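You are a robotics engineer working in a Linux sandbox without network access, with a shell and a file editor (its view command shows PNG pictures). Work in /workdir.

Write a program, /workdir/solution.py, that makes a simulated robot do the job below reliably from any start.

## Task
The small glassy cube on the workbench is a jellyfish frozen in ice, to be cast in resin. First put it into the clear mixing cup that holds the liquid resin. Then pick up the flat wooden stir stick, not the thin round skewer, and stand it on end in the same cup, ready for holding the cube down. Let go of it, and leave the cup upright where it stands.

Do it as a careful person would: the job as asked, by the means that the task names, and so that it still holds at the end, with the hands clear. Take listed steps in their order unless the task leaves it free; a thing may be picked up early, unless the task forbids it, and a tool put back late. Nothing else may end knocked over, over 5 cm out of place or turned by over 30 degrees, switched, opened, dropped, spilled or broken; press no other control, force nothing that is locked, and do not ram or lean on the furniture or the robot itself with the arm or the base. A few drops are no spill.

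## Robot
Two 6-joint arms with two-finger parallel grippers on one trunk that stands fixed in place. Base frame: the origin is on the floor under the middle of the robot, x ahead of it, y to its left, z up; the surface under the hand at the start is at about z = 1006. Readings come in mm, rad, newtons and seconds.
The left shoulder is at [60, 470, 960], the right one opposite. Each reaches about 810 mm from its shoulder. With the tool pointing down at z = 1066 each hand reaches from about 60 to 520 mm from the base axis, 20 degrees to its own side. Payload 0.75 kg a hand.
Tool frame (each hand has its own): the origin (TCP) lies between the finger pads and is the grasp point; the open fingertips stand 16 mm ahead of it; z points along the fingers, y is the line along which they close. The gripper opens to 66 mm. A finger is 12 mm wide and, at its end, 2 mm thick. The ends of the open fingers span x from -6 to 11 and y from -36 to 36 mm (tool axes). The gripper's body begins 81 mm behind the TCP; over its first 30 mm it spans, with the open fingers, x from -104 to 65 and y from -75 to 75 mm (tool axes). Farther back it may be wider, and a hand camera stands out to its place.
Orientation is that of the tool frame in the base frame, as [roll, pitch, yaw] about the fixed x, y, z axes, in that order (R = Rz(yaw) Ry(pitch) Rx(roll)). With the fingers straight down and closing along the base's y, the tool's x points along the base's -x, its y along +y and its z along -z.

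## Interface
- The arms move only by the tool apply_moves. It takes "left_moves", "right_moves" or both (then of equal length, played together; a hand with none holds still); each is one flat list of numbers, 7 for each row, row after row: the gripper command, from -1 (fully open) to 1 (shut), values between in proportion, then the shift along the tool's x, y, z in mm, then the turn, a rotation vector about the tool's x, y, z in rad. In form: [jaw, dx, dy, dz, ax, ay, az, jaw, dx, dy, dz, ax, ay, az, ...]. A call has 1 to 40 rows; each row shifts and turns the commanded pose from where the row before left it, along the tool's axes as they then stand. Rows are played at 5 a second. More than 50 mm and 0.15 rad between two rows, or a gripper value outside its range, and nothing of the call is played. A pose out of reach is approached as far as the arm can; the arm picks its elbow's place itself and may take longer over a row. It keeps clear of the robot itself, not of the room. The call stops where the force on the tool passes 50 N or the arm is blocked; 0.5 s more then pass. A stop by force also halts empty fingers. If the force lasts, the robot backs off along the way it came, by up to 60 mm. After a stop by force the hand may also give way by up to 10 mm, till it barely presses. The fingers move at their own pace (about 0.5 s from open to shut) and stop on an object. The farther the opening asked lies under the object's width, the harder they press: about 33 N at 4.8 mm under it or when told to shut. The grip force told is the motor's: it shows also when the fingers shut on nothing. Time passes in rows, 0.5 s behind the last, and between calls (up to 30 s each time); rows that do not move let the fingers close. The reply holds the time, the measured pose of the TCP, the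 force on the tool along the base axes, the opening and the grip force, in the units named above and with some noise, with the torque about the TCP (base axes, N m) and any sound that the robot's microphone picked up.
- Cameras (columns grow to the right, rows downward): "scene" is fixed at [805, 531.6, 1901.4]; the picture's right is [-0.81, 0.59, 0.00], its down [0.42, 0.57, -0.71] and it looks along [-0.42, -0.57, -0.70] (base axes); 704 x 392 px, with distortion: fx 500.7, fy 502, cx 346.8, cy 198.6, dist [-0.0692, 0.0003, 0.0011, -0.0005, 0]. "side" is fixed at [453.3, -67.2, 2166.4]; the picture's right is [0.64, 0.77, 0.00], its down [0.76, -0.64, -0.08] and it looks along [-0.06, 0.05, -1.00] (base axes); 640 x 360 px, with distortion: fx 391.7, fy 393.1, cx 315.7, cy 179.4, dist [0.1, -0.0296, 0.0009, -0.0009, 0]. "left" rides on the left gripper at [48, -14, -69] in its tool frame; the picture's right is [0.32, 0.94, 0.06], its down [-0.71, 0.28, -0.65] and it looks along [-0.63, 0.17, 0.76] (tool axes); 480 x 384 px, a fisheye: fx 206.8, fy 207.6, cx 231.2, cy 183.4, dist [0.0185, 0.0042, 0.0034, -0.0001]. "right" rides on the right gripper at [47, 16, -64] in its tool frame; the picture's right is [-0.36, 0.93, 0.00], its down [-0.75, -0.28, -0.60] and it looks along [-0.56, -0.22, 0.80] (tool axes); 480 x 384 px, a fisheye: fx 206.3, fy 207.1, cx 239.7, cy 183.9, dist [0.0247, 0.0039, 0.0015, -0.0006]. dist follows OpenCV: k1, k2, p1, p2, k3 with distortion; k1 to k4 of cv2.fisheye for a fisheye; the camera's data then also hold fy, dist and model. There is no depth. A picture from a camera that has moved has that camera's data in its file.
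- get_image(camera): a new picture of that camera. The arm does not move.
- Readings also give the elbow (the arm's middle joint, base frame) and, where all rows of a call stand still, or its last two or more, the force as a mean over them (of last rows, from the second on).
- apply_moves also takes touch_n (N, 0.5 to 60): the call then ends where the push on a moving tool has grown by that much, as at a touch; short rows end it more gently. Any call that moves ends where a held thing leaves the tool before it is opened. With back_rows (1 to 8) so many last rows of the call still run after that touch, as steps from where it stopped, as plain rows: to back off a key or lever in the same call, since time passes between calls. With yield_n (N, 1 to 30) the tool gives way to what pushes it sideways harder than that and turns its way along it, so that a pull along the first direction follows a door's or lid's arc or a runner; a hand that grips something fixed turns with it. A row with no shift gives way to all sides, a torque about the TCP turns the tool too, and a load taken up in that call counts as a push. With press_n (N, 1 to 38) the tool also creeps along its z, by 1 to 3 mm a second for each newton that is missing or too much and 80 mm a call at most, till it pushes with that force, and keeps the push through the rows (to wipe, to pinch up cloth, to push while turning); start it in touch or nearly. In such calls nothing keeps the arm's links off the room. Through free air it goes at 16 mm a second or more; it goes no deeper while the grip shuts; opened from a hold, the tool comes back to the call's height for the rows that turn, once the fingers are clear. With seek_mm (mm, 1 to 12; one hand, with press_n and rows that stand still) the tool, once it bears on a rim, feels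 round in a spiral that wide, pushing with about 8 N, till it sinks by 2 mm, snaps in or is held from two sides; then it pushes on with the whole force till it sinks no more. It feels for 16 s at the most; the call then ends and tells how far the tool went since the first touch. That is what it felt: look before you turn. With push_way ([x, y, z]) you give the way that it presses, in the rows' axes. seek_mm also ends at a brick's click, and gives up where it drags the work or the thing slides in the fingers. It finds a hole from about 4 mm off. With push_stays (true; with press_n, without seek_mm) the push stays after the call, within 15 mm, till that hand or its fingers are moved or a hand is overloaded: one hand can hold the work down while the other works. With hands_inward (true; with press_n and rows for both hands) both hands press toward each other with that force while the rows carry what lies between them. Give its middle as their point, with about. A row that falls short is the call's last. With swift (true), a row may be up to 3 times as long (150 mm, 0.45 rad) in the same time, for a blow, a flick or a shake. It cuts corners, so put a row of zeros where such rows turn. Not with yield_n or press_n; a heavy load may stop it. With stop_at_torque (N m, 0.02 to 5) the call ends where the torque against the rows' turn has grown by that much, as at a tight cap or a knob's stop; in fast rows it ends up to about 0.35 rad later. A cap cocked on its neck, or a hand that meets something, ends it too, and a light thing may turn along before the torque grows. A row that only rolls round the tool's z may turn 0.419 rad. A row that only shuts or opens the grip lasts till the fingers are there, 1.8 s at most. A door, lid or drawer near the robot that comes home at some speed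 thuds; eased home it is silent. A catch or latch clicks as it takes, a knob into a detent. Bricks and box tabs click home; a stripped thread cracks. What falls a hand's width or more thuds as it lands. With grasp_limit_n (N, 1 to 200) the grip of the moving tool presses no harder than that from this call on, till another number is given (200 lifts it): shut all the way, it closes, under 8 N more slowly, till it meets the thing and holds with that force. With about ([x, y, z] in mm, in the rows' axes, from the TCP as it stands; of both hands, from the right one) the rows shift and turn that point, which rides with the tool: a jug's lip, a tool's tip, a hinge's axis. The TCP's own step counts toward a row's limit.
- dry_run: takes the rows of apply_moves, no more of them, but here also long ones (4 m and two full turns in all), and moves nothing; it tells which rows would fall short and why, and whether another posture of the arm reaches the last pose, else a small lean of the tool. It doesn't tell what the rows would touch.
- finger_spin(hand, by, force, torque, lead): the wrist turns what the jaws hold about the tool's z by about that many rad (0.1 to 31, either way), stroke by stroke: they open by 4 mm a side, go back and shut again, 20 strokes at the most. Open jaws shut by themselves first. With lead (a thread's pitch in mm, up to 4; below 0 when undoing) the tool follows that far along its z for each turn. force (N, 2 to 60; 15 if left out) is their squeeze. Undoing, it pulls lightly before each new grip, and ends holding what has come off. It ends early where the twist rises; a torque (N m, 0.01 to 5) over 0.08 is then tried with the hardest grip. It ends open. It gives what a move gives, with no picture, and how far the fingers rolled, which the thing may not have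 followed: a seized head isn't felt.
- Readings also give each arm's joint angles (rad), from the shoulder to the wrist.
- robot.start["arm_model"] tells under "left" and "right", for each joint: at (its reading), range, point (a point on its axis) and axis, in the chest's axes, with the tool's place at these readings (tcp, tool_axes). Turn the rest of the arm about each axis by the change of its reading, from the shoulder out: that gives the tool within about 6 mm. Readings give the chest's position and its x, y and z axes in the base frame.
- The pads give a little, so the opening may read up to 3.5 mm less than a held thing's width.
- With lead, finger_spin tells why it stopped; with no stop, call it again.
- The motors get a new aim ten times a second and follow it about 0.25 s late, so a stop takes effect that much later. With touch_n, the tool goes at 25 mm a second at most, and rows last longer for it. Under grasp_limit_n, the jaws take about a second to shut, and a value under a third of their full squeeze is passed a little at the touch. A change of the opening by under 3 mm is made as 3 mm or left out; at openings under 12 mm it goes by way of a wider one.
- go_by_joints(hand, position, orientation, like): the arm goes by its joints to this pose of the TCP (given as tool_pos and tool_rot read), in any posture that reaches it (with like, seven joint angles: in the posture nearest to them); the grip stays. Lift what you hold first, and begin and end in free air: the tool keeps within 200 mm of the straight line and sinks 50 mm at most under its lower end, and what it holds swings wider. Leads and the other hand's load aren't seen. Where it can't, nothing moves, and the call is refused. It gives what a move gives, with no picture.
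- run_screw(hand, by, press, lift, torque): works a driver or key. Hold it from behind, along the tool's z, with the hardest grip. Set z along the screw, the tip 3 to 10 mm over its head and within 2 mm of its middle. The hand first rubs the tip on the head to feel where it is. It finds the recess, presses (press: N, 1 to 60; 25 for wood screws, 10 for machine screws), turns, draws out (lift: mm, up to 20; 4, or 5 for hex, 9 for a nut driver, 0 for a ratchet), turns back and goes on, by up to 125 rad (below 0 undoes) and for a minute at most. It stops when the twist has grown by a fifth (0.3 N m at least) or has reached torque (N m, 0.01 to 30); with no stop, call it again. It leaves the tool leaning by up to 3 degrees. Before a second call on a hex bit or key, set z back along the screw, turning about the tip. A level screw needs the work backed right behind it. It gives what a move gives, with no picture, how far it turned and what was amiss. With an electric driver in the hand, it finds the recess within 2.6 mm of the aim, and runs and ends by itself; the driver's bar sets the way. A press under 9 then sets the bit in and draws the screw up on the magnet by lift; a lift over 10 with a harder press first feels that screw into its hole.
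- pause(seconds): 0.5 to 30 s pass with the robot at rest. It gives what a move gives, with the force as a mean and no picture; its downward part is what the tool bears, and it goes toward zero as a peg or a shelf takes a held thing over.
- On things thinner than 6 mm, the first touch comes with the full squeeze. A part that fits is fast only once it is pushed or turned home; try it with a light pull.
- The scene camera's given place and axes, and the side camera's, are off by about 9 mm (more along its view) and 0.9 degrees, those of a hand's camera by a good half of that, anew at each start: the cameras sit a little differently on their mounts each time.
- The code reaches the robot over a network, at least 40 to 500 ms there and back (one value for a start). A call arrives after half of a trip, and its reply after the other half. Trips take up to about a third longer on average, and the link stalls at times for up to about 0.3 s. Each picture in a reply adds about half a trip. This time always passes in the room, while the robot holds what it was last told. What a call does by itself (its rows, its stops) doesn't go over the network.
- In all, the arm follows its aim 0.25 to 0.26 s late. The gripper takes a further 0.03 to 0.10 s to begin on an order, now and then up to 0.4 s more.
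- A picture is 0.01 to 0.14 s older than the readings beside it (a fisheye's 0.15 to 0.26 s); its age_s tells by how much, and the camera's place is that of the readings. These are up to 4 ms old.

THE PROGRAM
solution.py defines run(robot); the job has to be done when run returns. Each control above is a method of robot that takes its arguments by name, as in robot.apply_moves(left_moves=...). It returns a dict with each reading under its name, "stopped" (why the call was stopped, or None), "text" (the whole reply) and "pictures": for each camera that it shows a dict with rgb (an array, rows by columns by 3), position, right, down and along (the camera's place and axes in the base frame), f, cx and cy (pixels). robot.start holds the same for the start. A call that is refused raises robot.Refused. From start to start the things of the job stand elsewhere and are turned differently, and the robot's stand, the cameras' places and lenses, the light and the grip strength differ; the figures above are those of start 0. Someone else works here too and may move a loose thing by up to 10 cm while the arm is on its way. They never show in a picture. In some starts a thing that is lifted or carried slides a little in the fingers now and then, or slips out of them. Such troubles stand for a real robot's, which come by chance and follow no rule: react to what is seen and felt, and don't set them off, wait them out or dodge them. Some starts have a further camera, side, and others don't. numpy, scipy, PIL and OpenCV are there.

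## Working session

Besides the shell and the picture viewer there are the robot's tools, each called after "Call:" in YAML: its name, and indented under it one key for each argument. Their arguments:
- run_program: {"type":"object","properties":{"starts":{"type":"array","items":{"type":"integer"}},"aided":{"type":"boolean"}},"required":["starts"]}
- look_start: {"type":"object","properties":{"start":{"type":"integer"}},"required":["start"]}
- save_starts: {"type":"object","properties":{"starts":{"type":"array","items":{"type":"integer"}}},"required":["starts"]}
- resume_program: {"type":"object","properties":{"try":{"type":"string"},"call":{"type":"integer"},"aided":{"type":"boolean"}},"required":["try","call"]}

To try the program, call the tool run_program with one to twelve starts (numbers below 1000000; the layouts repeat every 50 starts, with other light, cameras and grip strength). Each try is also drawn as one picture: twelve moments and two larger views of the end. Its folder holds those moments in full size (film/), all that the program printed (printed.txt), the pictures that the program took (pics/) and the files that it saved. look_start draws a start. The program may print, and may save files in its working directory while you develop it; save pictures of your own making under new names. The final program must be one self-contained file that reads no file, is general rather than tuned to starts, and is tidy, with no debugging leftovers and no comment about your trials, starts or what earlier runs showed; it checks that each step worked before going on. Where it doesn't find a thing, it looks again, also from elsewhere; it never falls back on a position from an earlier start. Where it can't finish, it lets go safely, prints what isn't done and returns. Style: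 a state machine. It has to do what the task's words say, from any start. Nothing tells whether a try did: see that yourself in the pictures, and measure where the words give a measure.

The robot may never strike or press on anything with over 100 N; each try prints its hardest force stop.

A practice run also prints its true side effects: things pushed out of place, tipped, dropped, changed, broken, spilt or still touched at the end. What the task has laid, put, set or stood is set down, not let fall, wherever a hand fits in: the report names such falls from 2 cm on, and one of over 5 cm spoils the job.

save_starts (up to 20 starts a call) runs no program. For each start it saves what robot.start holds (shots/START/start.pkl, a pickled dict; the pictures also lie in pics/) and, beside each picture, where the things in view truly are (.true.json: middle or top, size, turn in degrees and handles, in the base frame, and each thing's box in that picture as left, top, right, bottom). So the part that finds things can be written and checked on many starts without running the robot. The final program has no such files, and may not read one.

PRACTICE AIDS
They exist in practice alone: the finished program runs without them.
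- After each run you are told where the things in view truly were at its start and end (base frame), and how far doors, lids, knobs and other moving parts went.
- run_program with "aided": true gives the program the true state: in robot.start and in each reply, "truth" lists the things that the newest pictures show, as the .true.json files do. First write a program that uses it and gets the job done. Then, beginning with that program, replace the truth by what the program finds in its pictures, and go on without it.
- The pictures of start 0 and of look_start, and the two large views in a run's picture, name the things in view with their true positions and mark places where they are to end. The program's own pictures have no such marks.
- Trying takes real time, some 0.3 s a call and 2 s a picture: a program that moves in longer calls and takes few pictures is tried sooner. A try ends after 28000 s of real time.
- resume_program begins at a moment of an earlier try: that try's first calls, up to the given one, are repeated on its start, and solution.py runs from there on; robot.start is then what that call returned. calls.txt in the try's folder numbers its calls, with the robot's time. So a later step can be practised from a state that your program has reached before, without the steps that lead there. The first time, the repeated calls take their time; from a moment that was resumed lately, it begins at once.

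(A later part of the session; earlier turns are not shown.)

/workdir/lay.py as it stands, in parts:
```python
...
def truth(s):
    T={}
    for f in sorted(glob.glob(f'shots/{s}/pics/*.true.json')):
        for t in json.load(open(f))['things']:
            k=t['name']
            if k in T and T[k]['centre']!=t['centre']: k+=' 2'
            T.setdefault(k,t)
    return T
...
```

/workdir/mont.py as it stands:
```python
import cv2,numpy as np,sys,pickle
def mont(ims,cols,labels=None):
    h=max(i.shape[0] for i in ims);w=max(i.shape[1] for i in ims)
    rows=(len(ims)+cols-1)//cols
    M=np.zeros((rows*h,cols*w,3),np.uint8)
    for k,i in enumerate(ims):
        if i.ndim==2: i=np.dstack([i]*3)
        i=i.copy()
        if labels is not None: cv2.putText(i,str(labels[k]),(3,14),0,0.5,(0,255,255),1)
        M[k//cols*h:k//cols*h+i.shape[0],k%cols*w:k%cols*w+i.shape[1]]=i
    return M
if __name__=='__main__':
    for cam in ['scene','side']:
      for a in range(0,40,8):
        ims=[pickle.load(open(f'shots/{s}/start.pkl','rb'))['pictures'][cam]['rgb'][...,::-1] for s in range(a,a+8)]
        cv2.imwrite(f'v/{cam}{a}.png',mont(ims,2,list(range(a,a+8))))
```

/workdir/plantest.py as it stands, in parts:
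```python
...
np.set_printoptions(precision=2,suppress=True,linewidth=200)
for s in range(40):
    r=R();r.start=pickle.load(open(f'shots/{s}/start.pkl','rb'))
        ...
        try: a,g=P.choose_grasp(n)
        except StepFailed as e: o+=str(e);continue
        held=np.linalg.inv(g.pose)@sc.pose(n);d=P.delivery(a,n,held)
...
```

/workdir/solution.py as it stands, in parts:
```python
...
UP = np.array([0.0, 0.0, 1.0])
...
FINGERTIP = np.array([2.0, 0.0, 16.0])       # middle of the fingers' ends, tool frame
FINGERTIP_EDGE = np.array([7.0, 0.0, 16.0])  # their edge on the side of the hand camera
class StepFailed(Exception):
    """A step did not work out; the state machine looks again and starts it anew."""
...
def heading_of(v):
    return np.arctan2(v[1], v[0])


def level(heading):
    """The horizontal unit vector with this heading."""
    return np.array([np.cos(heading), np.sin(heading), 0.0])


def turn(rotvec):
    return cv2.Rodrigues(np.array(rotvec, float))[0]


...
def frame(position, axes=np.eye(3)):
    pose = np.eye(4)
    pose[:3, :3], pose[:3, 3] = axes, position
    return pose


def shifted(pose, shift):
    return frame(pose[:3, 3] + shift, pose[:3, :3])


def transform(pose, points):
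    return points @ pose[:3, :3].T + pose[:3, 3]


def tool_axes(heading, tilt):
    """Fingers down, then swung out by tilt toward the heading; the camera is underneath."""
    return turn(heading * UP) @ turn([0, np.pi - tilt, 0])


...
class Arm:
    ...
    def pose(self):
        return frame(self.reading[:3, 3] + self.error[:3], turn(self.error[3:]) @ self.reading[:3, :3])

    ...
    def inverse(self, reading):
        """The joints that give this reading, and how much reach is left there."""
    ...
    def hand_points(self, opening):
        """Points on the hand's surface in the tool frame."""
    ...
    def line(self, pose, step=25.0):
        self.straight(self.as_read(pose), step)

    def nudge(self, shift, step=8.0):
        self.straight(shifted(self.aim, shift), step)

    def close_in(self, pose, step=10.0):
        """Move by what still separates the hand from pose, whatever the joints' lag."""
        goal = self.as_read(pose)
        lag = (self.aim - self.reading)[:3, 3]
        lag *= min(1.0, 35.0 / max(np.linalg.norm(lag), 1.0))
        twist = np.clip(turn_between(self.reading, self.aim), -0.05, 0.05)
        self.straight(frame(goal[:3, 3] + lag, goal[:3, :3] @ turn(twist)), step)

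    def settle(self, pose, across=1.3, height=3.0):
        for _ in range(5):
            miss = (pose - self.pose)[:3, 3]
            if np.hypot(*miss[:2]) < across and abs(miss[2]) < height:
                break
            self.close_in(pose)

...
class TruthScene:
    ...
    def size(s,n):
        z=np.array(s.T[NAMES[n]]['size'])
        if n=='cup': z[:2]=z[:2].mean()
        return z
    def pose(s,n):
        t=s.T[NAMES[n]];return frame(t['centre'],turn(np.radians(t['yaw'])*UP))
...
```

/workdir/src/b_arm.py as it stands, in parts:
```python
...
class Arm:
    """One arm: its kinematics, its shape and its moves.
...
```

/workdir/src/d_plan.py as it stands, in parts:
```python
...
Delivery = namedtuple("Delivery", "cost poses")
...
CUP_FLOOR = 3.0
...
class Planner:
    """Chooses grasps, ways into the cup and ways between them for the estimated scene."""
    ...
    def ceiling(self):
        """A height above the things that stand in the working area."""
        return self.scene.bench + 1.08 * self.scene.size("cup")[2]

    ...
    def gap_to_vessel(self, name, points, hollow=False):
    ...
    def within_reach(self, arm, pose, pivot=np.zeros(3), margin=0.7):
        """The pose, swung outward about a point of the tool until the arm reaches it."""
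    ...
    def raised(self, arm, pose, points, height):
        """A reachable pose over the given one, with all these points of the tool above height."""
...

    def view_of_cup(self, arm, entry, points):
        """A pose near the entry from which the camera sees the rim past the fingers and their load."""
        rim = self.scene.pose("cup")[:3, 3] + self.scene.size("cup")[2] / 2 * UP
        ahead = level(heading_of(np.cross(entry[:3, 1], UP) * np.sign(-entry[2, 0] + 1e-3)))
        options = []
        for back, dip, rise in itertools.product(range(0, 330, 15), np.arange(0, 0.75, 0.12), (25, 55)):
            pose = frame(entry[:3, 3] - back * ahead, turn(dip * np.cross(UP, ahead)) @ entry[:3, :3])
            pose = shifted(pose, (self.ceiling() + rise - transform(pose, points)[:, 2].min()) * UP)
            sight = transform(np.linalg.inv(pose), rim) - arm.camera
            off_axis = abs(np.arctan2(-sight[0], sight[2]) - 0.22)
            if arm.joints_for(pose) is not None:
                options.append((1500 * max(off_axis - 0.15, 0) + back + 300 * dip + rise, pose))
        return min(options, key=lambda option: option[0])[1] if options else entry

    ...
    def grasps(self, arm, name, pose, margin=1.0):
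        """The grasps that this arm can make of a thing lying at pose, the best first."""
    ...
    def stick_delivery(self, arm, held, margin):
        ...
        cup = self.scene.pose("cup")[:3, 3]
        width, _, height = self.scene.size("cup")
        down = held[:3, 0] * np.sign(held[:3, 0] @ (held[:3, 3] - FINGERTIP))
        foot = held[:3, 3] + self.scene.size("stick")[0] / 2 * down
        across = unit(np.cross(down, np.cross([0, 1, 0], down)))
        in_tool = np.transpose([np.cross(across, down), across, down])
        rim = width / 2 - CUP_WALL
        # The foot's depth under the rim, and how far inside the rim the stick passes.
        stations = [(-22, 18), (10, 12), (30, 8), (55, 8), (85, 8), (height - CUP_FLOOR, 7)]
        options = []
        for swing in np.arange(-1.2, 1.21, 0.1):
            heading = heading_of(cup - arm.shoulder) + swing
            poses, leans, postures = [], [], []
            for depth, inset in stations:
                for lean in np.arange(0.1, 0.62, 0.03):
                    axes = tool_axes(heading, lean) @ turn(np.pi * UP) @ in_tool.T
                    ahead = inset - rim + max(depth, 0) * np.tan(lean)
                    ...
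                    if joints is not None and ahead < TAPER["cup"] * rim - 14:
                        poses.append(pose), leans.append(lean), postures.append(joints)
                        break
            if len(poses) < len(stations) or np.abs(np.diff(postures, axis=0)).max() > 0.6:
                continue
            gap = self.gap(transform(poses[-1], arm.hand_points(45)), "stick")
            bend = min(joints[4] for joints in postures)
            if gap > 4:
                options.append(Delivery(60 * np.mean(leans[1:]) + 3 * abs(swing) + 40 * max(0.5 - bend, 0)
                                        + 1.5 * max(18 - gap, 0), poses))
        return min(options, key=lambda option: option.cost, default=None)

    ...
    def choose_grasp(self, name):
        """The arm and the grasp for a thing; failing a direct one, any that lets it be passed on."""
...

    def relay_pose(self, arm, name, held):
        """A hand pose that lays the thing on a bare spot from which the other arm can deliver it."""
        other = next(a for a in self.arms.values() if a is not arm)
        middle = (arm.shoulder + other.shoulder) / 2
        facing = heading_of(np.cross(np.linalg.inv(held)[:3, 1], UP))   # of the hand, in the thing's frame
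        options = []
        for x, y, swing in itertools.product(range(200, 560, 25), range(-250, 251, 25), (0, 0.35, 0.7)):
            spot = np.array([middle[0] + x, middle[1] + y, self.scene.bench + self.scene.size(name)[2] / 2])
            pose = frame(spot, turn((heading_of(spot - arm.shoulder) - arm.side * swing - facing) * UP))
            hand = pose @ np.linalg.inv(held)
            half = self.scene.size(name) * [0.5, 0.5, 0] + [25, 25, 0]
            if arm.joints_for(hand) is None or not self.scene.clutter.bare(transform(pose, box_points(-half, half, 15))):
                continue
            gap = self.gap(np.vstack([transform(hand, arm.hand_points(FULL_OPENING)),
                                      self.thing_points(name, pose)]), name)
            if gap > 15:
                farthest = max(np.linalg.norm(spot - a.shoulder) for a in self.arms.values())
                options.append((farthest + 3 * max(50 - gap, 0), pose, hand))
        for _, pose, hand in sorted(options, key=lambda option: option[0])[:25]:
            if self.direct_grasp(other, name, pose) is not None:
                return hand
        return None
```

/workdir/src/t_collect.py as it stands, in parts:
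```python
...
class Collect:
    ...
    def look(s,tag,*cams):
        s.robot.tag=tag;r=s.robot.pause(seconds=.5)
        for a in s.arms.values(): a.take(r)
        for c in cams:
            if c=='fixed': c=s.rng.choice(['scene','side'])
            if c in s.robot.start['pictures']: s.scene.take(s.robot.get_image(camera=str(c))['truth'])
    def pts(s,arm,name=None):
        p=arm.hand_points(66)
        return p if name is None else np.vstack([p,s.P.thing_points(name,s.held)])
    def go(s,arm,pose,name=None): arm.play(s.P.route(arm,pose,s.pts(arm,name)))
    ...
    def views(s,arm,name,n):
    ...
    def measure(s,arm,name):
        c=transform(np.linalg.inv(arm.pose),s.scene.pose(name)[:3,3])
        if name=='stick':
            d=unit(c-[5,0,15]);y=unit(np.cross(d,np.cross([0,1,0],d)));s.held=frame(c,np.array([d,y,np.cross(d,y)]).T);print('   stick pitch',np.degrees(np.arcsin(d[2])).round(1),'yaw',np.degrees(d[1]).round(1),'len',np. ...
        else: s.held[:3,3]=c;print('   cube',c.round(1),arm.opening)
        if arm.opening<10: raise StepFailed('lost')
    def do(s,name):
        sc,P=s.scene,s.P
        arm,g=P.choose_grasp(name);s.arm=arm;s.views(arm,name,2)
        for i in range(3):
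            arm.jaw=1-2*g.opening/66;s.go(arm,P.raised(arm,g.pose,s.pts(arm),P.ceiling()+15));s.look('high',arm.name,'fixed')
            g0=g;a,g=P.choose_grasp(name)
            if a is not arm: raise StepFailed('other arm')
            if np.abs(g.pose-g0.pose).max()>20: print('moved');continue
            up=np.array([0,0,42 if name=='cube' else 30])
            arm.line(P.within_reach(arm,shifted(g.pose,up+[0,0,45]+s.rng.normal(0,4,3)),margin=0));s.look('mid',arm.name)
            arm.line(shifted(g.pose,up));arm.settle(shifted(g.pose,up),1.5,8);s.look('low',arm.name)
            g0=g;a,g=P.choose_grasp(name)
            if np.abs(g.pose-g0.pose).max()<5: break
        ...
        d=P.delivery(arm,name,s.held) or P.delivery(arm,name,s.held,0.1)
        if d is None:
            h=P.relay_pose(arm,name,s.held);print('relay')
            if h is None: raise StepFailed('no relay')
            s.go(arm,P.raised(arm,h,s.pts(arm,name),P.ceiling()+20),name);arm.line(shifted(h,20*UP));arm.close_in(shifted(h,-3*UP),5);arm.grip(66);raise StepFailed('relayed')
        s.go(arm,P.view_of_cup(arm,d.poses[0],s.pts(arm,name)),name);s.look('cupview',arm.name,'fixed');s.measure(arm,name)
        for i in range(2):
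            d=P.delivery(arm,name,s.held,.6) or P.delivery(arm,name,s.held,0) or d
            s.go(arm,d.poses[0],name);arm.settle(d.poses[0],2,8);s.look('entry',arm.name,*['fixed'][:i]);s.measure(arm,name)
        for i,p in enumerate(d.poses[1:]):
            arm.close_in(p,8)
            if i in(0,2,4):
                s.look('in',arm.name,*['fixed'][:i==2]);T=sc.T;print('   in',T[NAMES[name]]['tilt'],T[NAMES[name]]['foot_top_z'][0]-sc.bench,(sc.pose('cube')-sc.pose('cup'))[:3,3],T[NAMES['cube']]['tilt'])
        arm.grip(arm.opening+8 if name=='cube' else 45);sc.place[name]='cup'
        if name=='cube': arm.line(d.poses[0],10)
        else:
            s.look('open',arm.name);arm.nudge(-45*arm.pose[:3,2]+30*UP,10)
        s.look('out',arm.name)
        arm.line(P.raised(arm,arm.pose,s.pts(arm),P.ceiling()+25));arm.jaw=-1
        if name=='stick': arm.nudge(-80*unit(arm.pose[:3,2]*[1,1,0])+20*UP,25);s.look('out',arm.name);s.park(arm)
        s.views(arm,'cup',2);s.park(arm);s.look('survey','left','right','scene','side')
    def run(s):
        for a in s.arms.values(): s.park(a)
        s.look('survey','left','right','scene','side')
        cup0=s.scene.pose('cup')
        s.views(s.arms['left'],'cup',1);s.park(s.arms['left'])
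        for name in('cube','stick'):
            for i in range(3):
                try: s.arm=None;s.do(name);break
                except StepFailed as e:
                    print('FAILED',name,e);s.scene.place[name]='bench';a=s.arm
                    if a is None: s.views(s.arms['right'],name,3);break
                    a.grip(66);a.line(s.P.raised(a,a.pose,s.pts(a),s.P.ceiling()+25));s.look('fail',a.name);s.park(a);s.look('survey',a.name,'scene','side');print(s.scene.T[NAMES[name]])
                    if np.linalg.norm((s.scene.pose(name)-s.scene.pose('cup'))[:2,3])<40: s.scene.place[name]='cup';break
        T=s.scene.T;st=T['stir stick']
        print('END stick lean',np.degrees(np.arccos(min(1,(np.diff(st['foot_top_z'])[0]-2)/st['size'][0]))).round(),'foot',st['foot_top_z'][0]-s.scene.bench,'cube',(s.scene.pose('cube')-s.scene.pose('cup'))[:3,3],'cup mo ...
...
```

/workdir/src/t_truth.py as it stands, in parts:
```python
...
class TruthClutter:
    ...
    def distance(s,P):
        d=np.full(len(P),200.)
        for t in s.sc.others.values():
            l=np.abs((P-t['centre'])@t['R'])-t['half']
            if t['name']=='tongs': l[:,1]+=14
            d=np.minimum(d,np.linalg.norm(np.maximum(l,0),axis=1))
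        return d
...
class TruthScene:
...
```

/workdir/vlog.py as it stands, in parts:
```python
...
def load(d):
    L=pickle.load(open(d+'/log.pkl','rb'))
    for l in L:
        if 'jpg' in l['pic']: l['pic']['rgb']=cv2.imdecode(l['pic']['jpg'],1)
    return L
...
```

View /workdir/v/log.png

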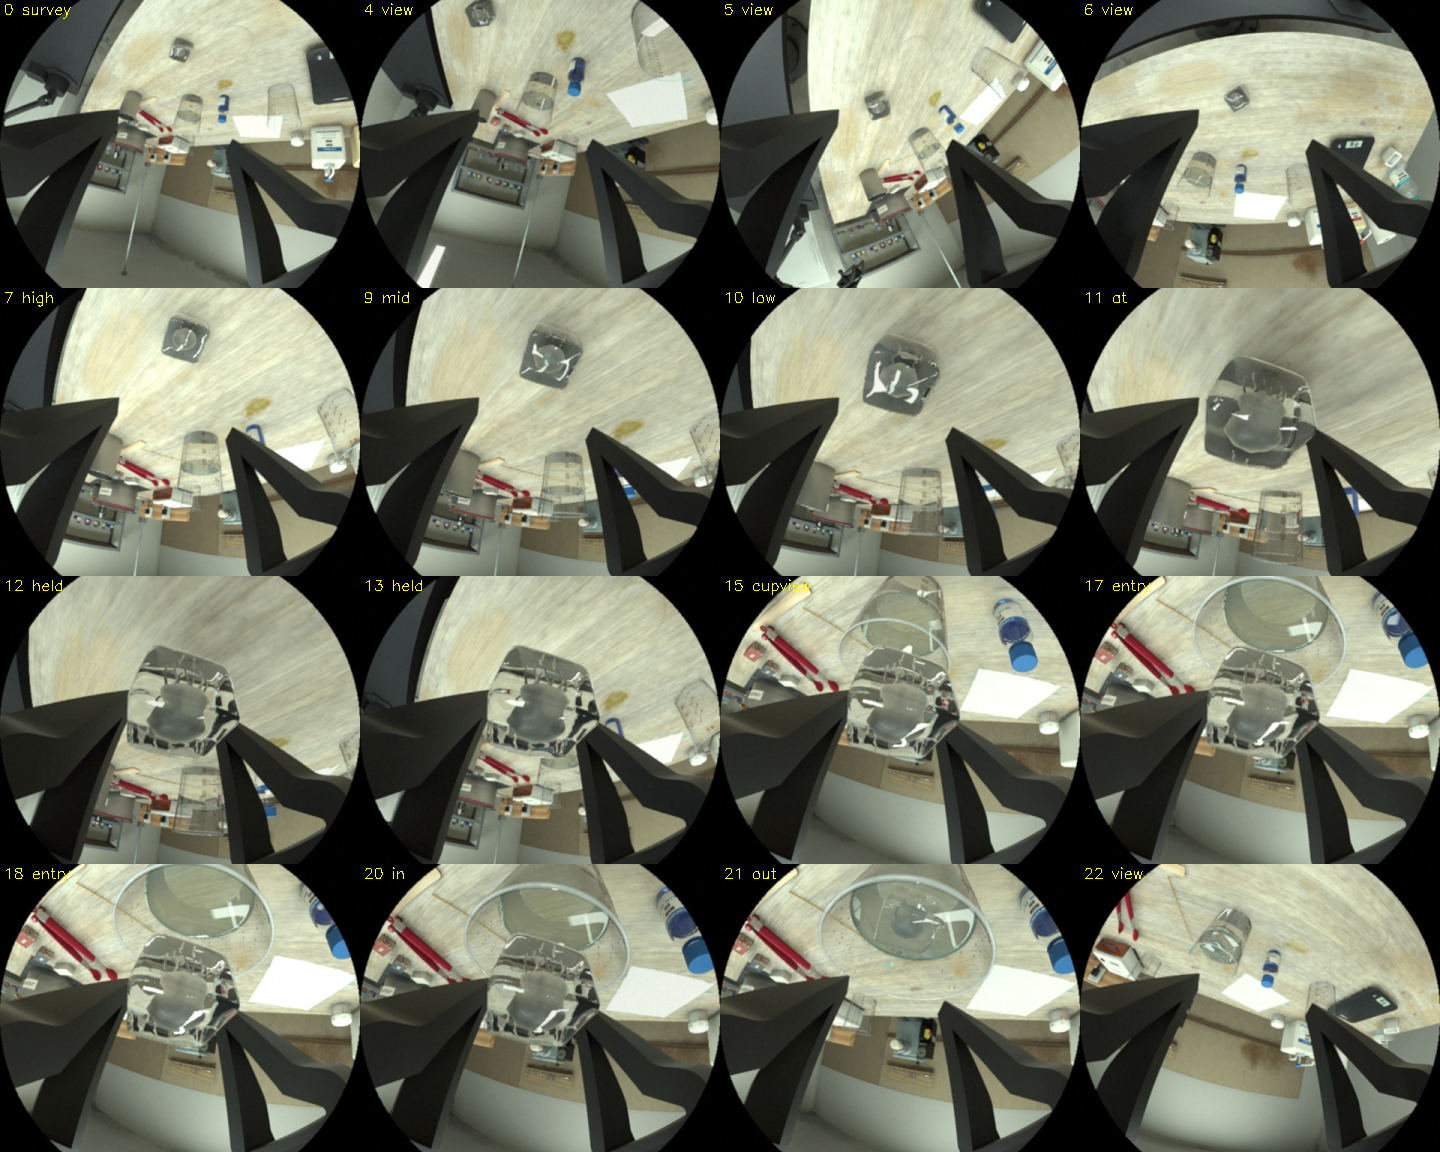

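```bash
cd /workdir && python3 - <<'E'
p=open('src/d_plan.py').read()
p=p.replace('''    def view_of_cup(self, arm, entry, points):
        """A pose near the entry from which the camera sees the rim past the fingers and their load."""
        rim = self.scene.pose("cup")[:3, 3] + self.scene.size("cup")[2] / 2 * UP
        ahead = level(heading_of(np.cross(entry[:3, 1], UP) * np.sign(-entry[2, 0] + 1e-3)))
        options = []
        for back, dip, rise in itertools.product(range(0, 330, 15), np.arange(0, 0.75, 0.12), (25, 55)):''','''    def view_of_cup(self, arm, entry, points):
        """A pose near the entry from which the camera sees the rim past the fingers and their load."""
        rim = self.scene.pose("cup")[:3, 3] + self.scene.size("cup")[2] / 2 * UP
        camera_on_top = entry[2, 0] > 0
        ahead = level(heading_of(np.cross(entry[:3, 1], UP)) + np.pi * camera_on_top)
        clear_sight = -0.05 if camera_on_top else 0.25   # from the tool's z toward the fingers
        options = []
        for back, dip, rise in itertools.product(range(0, 330, 15), np.arange(0, 1.0, 0.12), (25, 55)):''')
p=p.replace("sight[2]) - 0.22)","sight[2]) - clear_sight)")
p=p.replace("stations = [(-22, 18), (10, 12), (30, 8), (55, 8), (85, 8), (height - CUP_FLOOR, 7)]","stations = [(-24, 38), (13, 34), (17, 7), (45, 7), (85, 7), (height - CUP_FLOOR, 7)]")
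p=p.replace('''                options.append(Delivery(60 * np.mean(leans[1:]) + 3 * abs(swing) + 40 * max(0.5 - bend, 0)
                                        + 1.5 * max(18 - gap, 0), poses))''','''                travel = np.abs(postures[0] - arm.inverse(arm.aim)[0]).sum()
                options.append(Delivery(60 * np.mean(leans[1:]) + 3 * abs(swing) + 40 * max(0.5 - bend, 0)
                                        + 1.5 * max(18 - gap, 0) + 1.5 * travel, poses))''')
p=p.replace('''    def relay_pose(self''','''    def stick_sweep(self):
        """An arm, and two poses between which its shut fingertips swing an end of the stick into reach."""
        pose, (length, width, _) = self.scene.pose("stick"), self.scene.size("stick")
        options = []
        for arm, end, angle in itertools.product(self.arms.values(), (-1, 1), (0.3, 0.45)):
            along = end * level(heading_of(pose[:, 0]))
            sense = np.sign(np.cross(UP, along) @ (arm.shoulder - pose[:3, 3]))
            pull = sense * np.cross(UP, along)
            after = self.grasps(arm, "stick", frame(pose[:3, 3], turn(sense * angle * UP) @ pose[:3, :3]), 2.0)
            for lever in length / 2 - np.array([16, 26, 36]):
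                spot = pose[:3, 3] + lever * along - (width / 2 + 12) * pull
                spot[2] = self.scene.bench
                axes = tool_axes(heading_of(-pull), 0.25)
                first = self.within_reach(arm, frame(spot - axes @ FINGERTIP_EDGE, axes), FINGERTIP_EDGE, 2.0)
                if first is None:
                    continue
                last = shifted(first, (12 + lever * np.tan(angle)) * pull)
                hand = arm.hand_points(0)
                gap = min(self.gap(transform(first, hand), "stick"), self.gap(transform(last, hand), "stick"),
                          transform(first, hand[hand[:, 2] < -30])[:, 2].min() - self.scene.bench)
                if gap > 0:
                    cost = (after[0].cost if after else 100) + 30 * angle + 3 * max(14 - gap, 0)
                    options.append((cost + 0.2 * abs(length / 2 - 26 - lever), arm, first, last))
        if not options:
            raise StepFailed("no hand reaches the stick")
        return min(options, key=lambda option: option[0])[1:]

    def relay_pose(self''')
open('src/d_plan.py','w').write(p)
t=open('plantest.py').read()
t=t.replace("except StepFailed as e: o+=str(e);continue","except StepFailed as e:\n            a,f,l=P.stick_sweep();o+=f' SWEEP {a.name} {f[:3,3].round()} {l[:3,3].round()} tilt {np.degrees(np.arccos(-f[2,2])):3.0f}';continue").replace("range(40)","[int(x) for x in sys.argv[1:]] or range(40)")
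open('plantest.py','w').write(t)
c=open('src/t_collect.py').read()
c=c.replace('''        arm,g=P.choose_grasp(name);s.arm=arm;s.views(arm,name,2)
''','''        try: arm,g=P.choose_grasp(name)
        except StepFailed:
            arm,f,l=P.stick_sweep();s.arm=arm;s.views(arm,name,2);arm,f,l=P.stick_sweep();arm.jaw=.8
            s.go(arm,P.raised(arm,f,s.pts(arm),P.ceiling()+15));s.look('high',arm.name);print('sweep',sc.T['stir stick'])
            h=P.within_reach(arm,shifted(f,30*UP),FINGERTIP_EDGE);arm.line(h);arm.settle(h,2,8);s.look('low',arm.name)
            arm.close_in(shifted(f,-8*UP),7);s.look('sweep',arm.name);arm.nudge((l-f)[:3,3],5);s.look('sweep',arm.name);print((arm.pose-l)[:3,3],s.robot.last[arm.name+'_wrist_force'])
            arm.nudge(40*UP+.2*(f-l)[:3,3]);arm.line(P.raised(arm,arm.pose,s.pts(arm),P.ceiling()+25));raise StepFailed('swept')
        s.arm=arm;s.views(arm,name,2);other='left' if arm.name=='right' else 'right'
''')
c=c.replace('''            s.go(arm,d.poses[0],name);arm.settle(d.poses[0],2,8);s.look('entry',arm.name,*['fixed'][:i]);s.measure(arm,name)
        for i,p in enumerate(d.poses[1:]):
            arm.close_in(p,8)
            if i in(0,2,4):
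                s.look('in',arm.name,*['fixed'][:i==2]);''','''            if i==0: s.go(arm,d.poses[0],name)
            arm.settle(d.poses[0],2,8)
            if i==0: s.look('entry',arm.name,other,'fixed');s.measure(arm,name)
        for i,p in enumerate(d.poses[1:]):
            arm.close_in(p,8)
            if i in(0,2,4):
                s.look('in',*{0:[arm.name],2:['fixed',other],4:[arm.name,'fixed']}[i]);''')
c=c.replace("for i in range(3):\n                try: s.arm=None","for i in range(4):\n                try: s.arm=None")
open('src/t_collect.py','w').write(c)
E
python3 plantest.py 30 32 34 0 13 14 28 31 | cut -c1-200; cat src/{a_base,b_arm,d_plan,t_truth,t_collect}.py > solution.py
```

```text
Traceback (most recent call last):
  File "/workdir/plantest.py", line 10, in <module>
    try: a,g=P.choose_grasp(n)
             ~~~~~~~~~~~~~~^^^
  File "<string>", line 485, in choose_grasp
StepFailed: no hand can grasp the stick

During handling of the above exception, another exception occurred:

Traceback (most recent call last):
  File "/workdir/plantest.py", line 12, in <module>
    a,f,l=P.stick_sweep();o+=f' SWEEP {a.name} {f[:3,3].round()} {l[:3,3].round()} tilt {np.degrees(np.arccos(-f[2,2])):3.0f}';continue
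          ~~~~~~~~~~~~~^^
  File "<string>", line 512, in stick_sweep
StepFailed: no hand reaches the stick
```

```bash
cd /workdir && cat > /tmp/t.py <<'E'
import pickle,time,sys
sys.path.insert(0,'.')
exec(''.join(open(f'src/{n}.py').read() for n in ['a_base','b_arm','d_plan','t_truth']))
from lay import truth
class R: pass
np.set_printoptions(precision=2,suppress=True,linewidth=200)
for s in (30,32,34):
    r=R();r.start=pickle.load(open(f'shots/{s}/start.pkl','rb'))
    arms={n:Arm(r,n) for n in('left','right')};sc=TruthScene(truth(s).values());self=Planner(sc,arms)
    pose, (length, width, _) = self.scene.pose("stick"), self.scene.size("stick")
    print(s,[(k,t['centre'],t['size']) for k,t in sc.others.items()])
    for arm, end in itertools.product(self.arms.values(), (-1, 1)):
            along = end * level(heading_of(pose[:, 0]))
            sense = np.sign(np.cross(UP, along) @ (arm.shoulder - pose[:3, 3]))
            pull = sense * np.cross(UP, along)
            for lever in length / 2 - np.array([16]):
              for skew in (0,.3,.6):
                spot = pose[:3, 3] + lever * along - (width / 2 + 12) * pull
                spot[2] = self.scene.bench
                axes = tool_axes(heading_of(-pull-skew*along), 0.25)
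                first = self.within_reach(arm, frame(spot - axes @ FINGERTIP_EDGE, axes), FINGERTIP_EDGE, 2.0)
                if first is None: continue
                hand = arm.hand_points(0);W=transform(first, hand)
                print(s,arm.name,end,skew,first[:3,2],self.gap(W,'stick'),self.gap_to_vessel('cup',W),sc.clutter.distance(W).min())
E
python3 /tmp/t.py; python3 - <<'E'
import pickle,cv2,sys
sys.path.insert(0,'/workdir')
from mont import mont
cv2.imwrite('/workdir/v/a.png',mont([pickle.load(open(f'/workdir/shots/{s}/start.pkl','rb'))['pictures'][c]['rgb'][...,::-1] for s in(30,32,34) for c in('scene','side')],2))
E
```

```text
30 [(('measuring beaker', 21, 13), [642.0, 402.0, 1060.0], [56.0, 55.0, 75.0]), (('blue dye bottle cap', 22, -9), [671.0, -277.0, 1135.0], [25.0, 25.0, 18.0]), (('blue dye bottle', 22, -9), [671.0, -277.0, 1081.0], [36.0, 36.0, 118.0])]
30 right -1 0 [ 0.3  -0.01 -0.96] -35.45883150177497 15.173574041572984 112.42915704028994
30 right -1 0.3 [ 0.28 -0.08 -0.96] 0.1055928823313721 6.461543740505768 112.25275620964251
30 right -1 0.6 [ 0.3  -0.14 -0.94] 3.693765027860998 8.876456768920892 105.28598699404796
30 right 1 0 [ 0.38 -0.06 -0.92] -43.38239151709104 173.19939875844753 200.0
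30 right 1 0.3 [ 0.37  0.01 -0.93] -45.43990390106819 179.572186360847 200.0
30 right 1 0.6 [ 0.4   0.04 -0.92] -51.21392806093968 179.07621269630022 200.0
32 []
32 left -1 0 [ 0.55 -0.1  -0.83] 13.139459282506518 13.139459282506518 200.0
32 left -1 0.3 [ 0.54 -0.16 -0.83] 9.646237494942225 9.646237494942225 200.0
32 left -1 0.6 [ 0.52 -0.21 -0.83] 9.608341180466953 9.608341180466953 200.0
32 left 1 0 [ 0.72 -0.33 -0.61] 160.6173045616633 160.6173045616633 200.0
32 left 1 0.3 [ 0.74 -0.3  -0.6 ] 164.07450992004345 164.07450992004345 200.0
32 left 1 0.6 [ 0.75 -0.29 -0.6 ] 149.39820601714527 149.39820601714527 200.0
34 [(('measuring beaker', 20, 18), [586.0, 548.0, 1023.0], [56.0, 55.0, 73.0]), (('ice cube mould', 21, 15), [635.0, 437.0, 1014.0], [59.0, 59.0, 55.0])]
34 right -1 0 [ 0.34  0.05 -0.94] -39.01708779964724 28.274999506958377 200.0
34 right -1 0.3 [ 0.38 -0.01 -0.92] -44.71774611380033 29.766483008040723 200.0
34 right -1 0.6 [ 0.36 -0.07 -0.93] -46.04630349182844 22.17038450787047 200.0
34 right 1 0 [ 0.34  0.02 -0.94] -38.85912908785781 199.69847916636897 200.0
34 right 1 0.3 [ 0.37  0.08 -0.92] -44.552602436254574 203.42344095735083 200.0
34 right 1 0.6 [ 0.34  0.13 -0.93] 2.2876665346652887 211.28665147179913 200.0
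```

View /workdir/v/a.png

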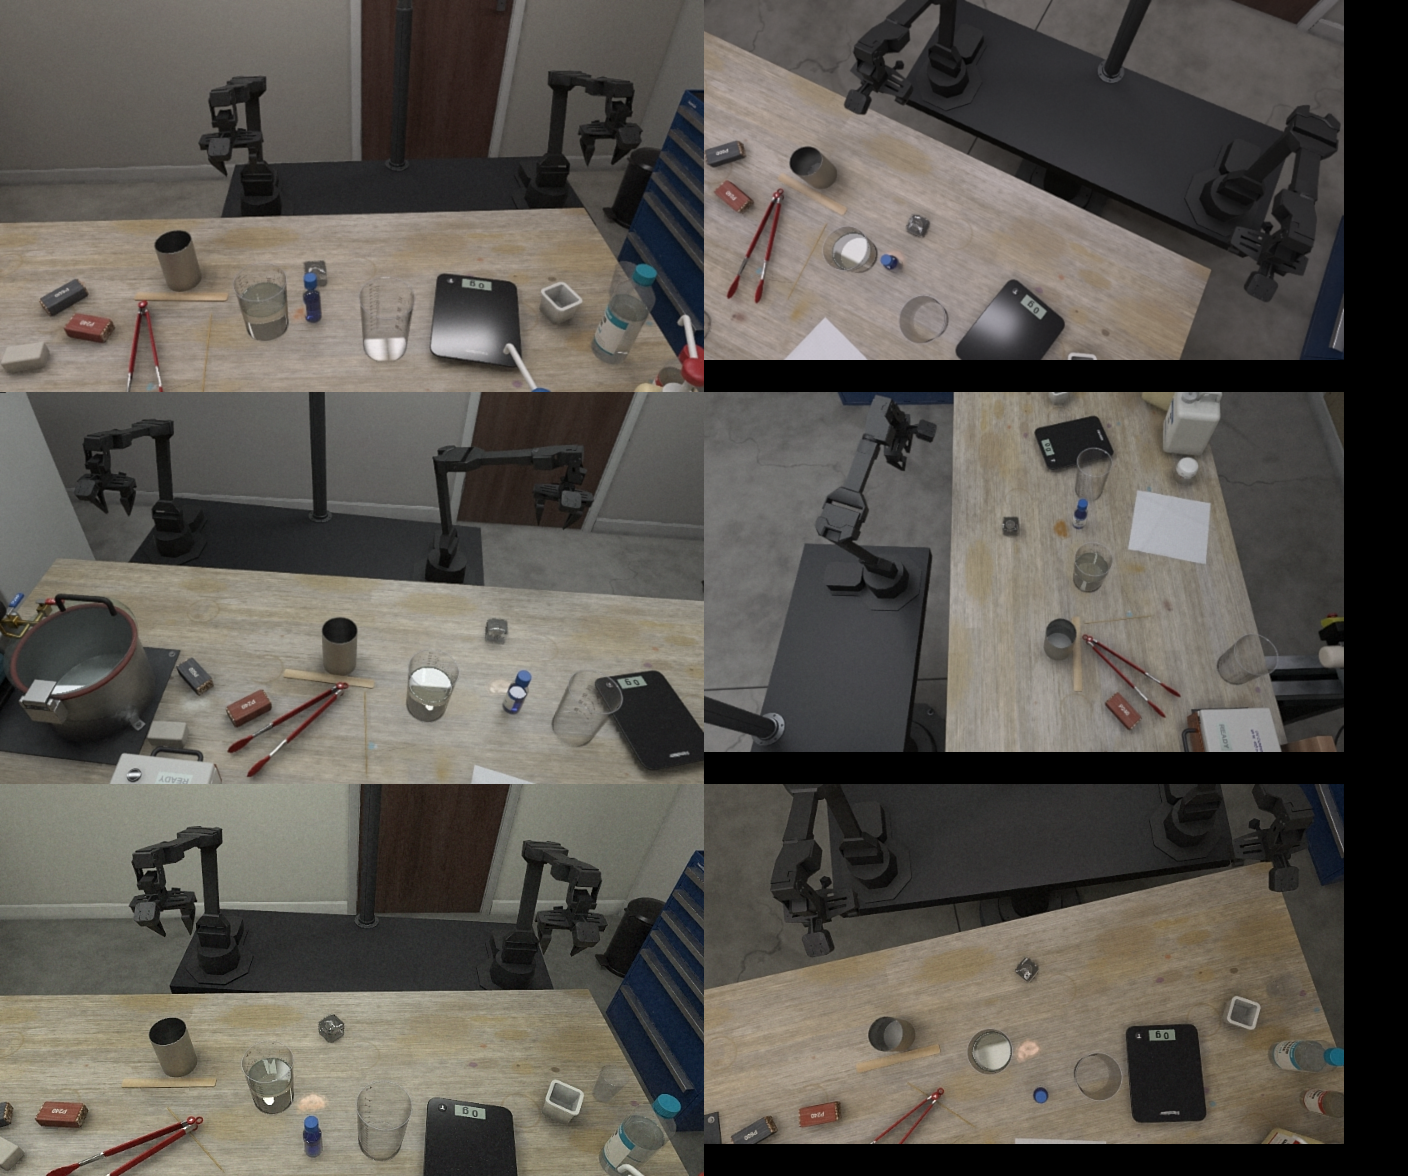

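```bash
cd /workdir && python3 - <<'E'
p=open('src/d_plan.py').read()
a=p.index('            for lever in length / 2 - np.array([16, 26, 36]):');b=p.index('        if not options:\n            raise StepFailed("no hand reaches the stick")')
p=p[:a]+'''            hand = arm.hand_points(0)
            for inset, lean, roll in itertools.product((16, 26), (0, 0.2, 0.4), np.arange(-2, 3) * np.pi / 4):
                spot = pose[:3, 3] + (length / 2 - inset) * along - (width / 2 + 12) * pull
                axes = turn(lean * np.cross(UP, along)) @ tool_axes(heading_of(-pull), 0.2) @ turn(roll * UP)
                first = self.within_reach(arm, frame(spot - axes @ FINGERTIP, axes), FINGERTIP, 1.5)
                if first is None:
                    continue
                first = shifted(first, (self.scene.bench - transform(first, hand)[:, 2].min()) * UP)
                last = shifted(first, (10 + (length / 2 - inset) * np.tan(angle)) * pull)
                gap = min(self.gap(transform(first, hand), "stick"), self.gap(transform(last, hand), "stick"),
                          transform(first, hand[hand[:, 2] < -30])[:, 2].min() - self.scene.bench)
                if gap > 0:
                    cost = (after[0].cost if after else 100) + 30 * angle + 3 * max(14 - gap, 0)
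                    options.append((cost - 0.2 * inset - 20 * abs(first[2, 2]) + abs(roll), arm, first, last))
'''+p[b:]
open('src/d_plan.py','w').write(p)
E
python3 plantest.py 30 32 34 0 13 14 28 31 | cut -c1-200; cat src/{a_base,b_arm,d_plan,t_truth,t_collect}.py > solution.py
```

```text
30 | cube r cost  45 tilt  25 q6  0.34 drop  39 tilts [56, 47] SWEEP right [ 624. -480. 1038.] [ 587. -478. 1038.] tilt  18 1.7s
32 | cube l cost  45 tilt  25 q6  0.41 drop  39 tilts [53, 47] SWEEP left [ 669.  275. 1028.] [ 621.  274. 1028.] tilt  31 1.4s
34 | cube r cost  44 tilt  25 q6  0.04 drop  39 tilts [56, 47] SWEEP right [ 656. -497. 1001.] [ 622. -500. 1001.] tilt  29 2.2s
 0 | cube l cost  46 tilt  25 q6 -0.77 drop  39 tilts [53, 47]| stick r cost  40 tilt  16 q6 -1.17 leans [26, 23, 18, 16, 13, 7] [0.88 0.58 2.28] 2.2s
13 | cube l cost  42 tilt  21 q6  0.60 drop  36 tilts [45, 39]| stick r cost  27 tilt  30 q6 -1.46 leans [19, 16, 11, 9, 7, 6] [0.52 0.55 2.57] 1.8s
14 | cube l cost  50 tilt  25 q6 -0.89 drop  42 tilts [57, 51]| stick r cost  40 tilt  11 q6 -0.91 leans [21, 18, 11, 9, 6, 6] [1.43 0.58 1.67] 1.6s
28 | cube l cost  50 tilt  25 q6  0.66 drop  43 tilts [57, 51]| stick r cost  49 tilt  30 q6 -1.27 leans [30, 26, 21, 21, 21, 25] [1.36 0.3  1.76] 1.7s
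31 | cube l cost  45 tilt  16 q6 -0.77 drop  36 tilts [49, 43]| stick r cost  35 tilt  30 q6 -1.30 leans [25, 21, 18, 16, 14, 13] [0.63 0.48 2.48] 1.6s
```

Call:
run_program:
  starts: [80,82,84,73,78,113]
  aided: true

```text
start 80: the program ran to its end; ended at 225 s after 169 calls; force stops 0; side effects: none; picture: runs/010_start80/film.png
truly, at the start (base frame, mm): jellyfish ice cube middle [558.0, -275.0, 1042.0], turned 96.0 degrees; mixing cup middle [687.0, -372.0, 1088.0], turned -86.0 degrees; stir stick middle [600.0, -572.0, 1024.0], turned -93.0 degrees; stick tin middle [544.0, -578.0, 1080.0], turned -55.0 degrees; measuring beaker middle [642.0, 402.0, 1060.0], turned -87.0 degrees; blue dye bottle cap middle [671.0, -277.0, 1135.0], turned -50.0 degrees; blue dye bottle middle [671.0, -277.0, 1081.0], turned -50.0 degrees
truly, at the end (base frame, mm): mixing cup middle [687.0, -372.0, 1088.0], turned -86.0 degrees; stir stick middle [656.0, -381.0, 1127.0], turned 58.0 degrees; stick tin middle [515.0, -581.0, 1080.0], turned -55.0 degrees; blue dye bottle cap middle [671.0, -277.0, 1135.0], turned -50.0 degrees; measuring beaker middle [642.0, 402.0, 1060.0], turned -87.0 degrees
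truly, parts that move: kitchen scale tare button slides from 0 (shut) to 2 (open) mm: -0 at the start, -0 to -0 on the way, -0 at the end

start 82: the program ran to its end; ended at 273 s after 173 calls; force stops 0; side effects: none; picture: runs/010_start82/film.png
truly, at the start (base frame, mm): jellyfish ice cube middle [457.0, 578.0, 1031.0], turned 179.0 degrees; mixing cup middle [689.0, 417.0, 1077.0], turned -142.0 degrees; stir stick middle [653.0, 194.0, 1013.0], turned -89.0 degrees; vent valve middle [681.0, -418.0, 1184.0], turned to 0.0 degrees (shut 0.0, open 90.0); pump valve middle [698.0, -501.0, 1184.0], turned to 0.0 degrees (shut 0.0, open 90.0)
truly, at the end (base frame, mm): mixing cup middle [701.0, 418.0, 1077.0], turned -144.0 degrees; stir stick middle [671.0, 409.0, 1112.0], turned -26.0 degrees; stick tin middle [567.0, 208.0, 1068.0], turned -139.0 degrees; vent valve middle [681.0, -418.0, 1184.0], turned to 0.0 degrees (shut 0.0, open 90.0)
truly, parts that move: vent valve turns from 0 (shut) to 90 (open) degrees: 0 at the start, 0 to 0 on the way, 0 at the end; pump valve turns from 0 (shut) to 90 (open) degrees: 0 at the start, 0 to 0 on the way, 0 at the end; kitchen scale tare button slides from 0 (shut) to 2 (open) mm: -0 at the start, -0 to -0 on the way, -0 at the end

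start 84: the program ran to its end; ended at 271 s after 234 calls; force stops 0; side effects: none; picture: runs/010_start84/film.png
truly, at the start (base frame, mm): jellyfish ice cube middle [455.0, -66.0, 1006.0], turned 44.0 degrees; mixing cup middle [645.0, -174.0, 1052.0], turned 21.0 degrees; stir stick middle [629.0, -413.0, 988.0], turned -85.0 degrees; stick tin middle [572.0, -406.0, 1044.0], turned -81.0 degrees; measuring beaker middle [586.0, 548.0, 1023.0], turned -42.0 degrees; ice cube mould middle [635.0, 437.0, 1014.0], turned -27.0 degrees
truly, at the end (base frame, mm): mixing cup middle [645.0, -174.0, 1052.0], turned 21.0 degrees; stir stick middle [614.0, -182.0, 1091.0], turned -124.0 degrees; stick tin middle [559.0, -407.0, 1044.0], turned -78.0 degrees
truly, parts that move: kitchen scale tare button slides from 0 (shut) to 2 (open) mm: -0 at the start, -0 to -0 on the way, -0 at the end; curing box drawer slides from 0 (shut) to 131 (open) mm: 0 at the start, 0 to 0 on the way, 0 at the end

start 73: the program ran to its end; ended at 296 s after 230 calls; force stops 4, the hardest at 68 N; side effects: none; picture: runs/010_start73/film.png
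truly, at the start (base frame, mm): jellyfish ice cube middle [549.0, 120.0, 937.0], turned 94.0 degrees; mixing cup middle [623.0, -113.0, 983.0], turned 76.0 degrees; stir stick middle [453.0, -281.0, 919.0], turned -108.0 degrees; stick tin middle [395.0, -276.0, 974.0], turned -77.0 degrees; sanding block middle [434.0, -611.0, 930.0], turned -75.0 degrees; sanding block middle [536.0, -487.0, 930.0], turned -118.0 degrees; tongs middle [588.0, -352.0, 933.0], turned -66.0 degrees; hard felt polishing block middle [580.0, -624.0, 932.0], turned -86.0 degrees
truly, at the end (base frame, mm): jellyfish ice cube middle [630.0, -110.0, 990.0], turned 6.0 degrees; mixing cup middle [623.0, -113.0, 983.0], turned 76.0 degrees; stir stick middle [458.0, -270.0, 919.0], turned -115.0 degrees; stick tin middle [395.0, -276.0, 974.0], turned -77.0 degrees; sanding block middle [536.0, -487.0, 930.0], turned -118.0 degrees; tongs middle [588.0, -352.0, 933.0], turned -66.0 degrees; sanding block middle [434.0, -611.0, 930.0], turned -75.0 degrees
truly, parts that move: kitchen scale tare button slides from 0 (shut) to 2 (open) mm: -0 at the start, -0 to -0 on the way, -0 at the end

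start 78: the program ran to its end; ended at 195 s after 155 calls; force stops 0; side effects: none; picture: runs/010_start78/film.png
truly, at the start (base frame, mm): jellyfish ice cube middle [616.0, 198.0, 904.0], turned -55.0 degrees; mixing cup middle [681.0, 106.0, 950.0], turned 87.0 degrees; stir stick middle [621.0, -147.0, 886.0], turned -100.0 degrees; sanding block middle [610.0, -367.0, 897.0], turned -147.0 degrees; sanding block middle [656.0, -490.0, 897.0], turned -140.0 degrees
truly, at the end (base frame, mm): jellyfish ice cube middle [691.0, 116.0, 959.0], turned 38.0 degrees; mixing cup middle [681.0, 106.0, 950.0], turned 87.0 degrees; stir stick middle [659.0, 83.0, 987.0], turned -177.0 degrees; sanding block middle [610.0, -367.0, 897.0], turned -147.0 degrees
truly, parts that move: kitchen scale tare button slides from 0 (shut) to 2 (open) mm: -0 at the start, -0 to -0 on the way, -0 at the end

start 113: the program ran to its end; ended at 161 s after 141 calls; force stops 0; side effects: none; picture: runs/010_start113/film.png
truly, at the start (base frame, mm): jellyfish ice cube middle [388.0, 229.0, 898.0], turned -148.0 degrees; mixing cup middle [623.0, 85.0, 945.0], turned -43.0 degrees; stir stick middle [500.0, -130.0, 880.0], turned -93.0 degrees; sanding block middle [537.0, -430.0, 891.0], turned -97.0 degrees; stick tin middle [440.0, -146.0, 936.0], turned -62.0 degrees; sanding block middle [615.0, -303.0, 891.0], turned -123.0 degrees
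truly, at the end (base frame, mm): jellyfish ice cube middle [632.0, 97.0, 953.0], turned 48.0 degrees; mixing cup middle [623.0, 85.0, 945.0], turned -43.0 degrees; stir stick middle [601.0, 62.0, 984.0], turned -177.0 degrees; stick tin middle [440.0, -146.0, 936.0], turned -62.0 degrees; sanding block middle [537.0, -430.0, 891.0], turned -97.0 degrees; blue dye bottle cap middle [645.0, 328.0, 970.0], turned -105.0 degrees
truly, parts that move: kitchen scale tare button slides from 0 (shut) to 2 (open) mm: -0 at the start, -0 to -0 on the way, -0 at the end
```

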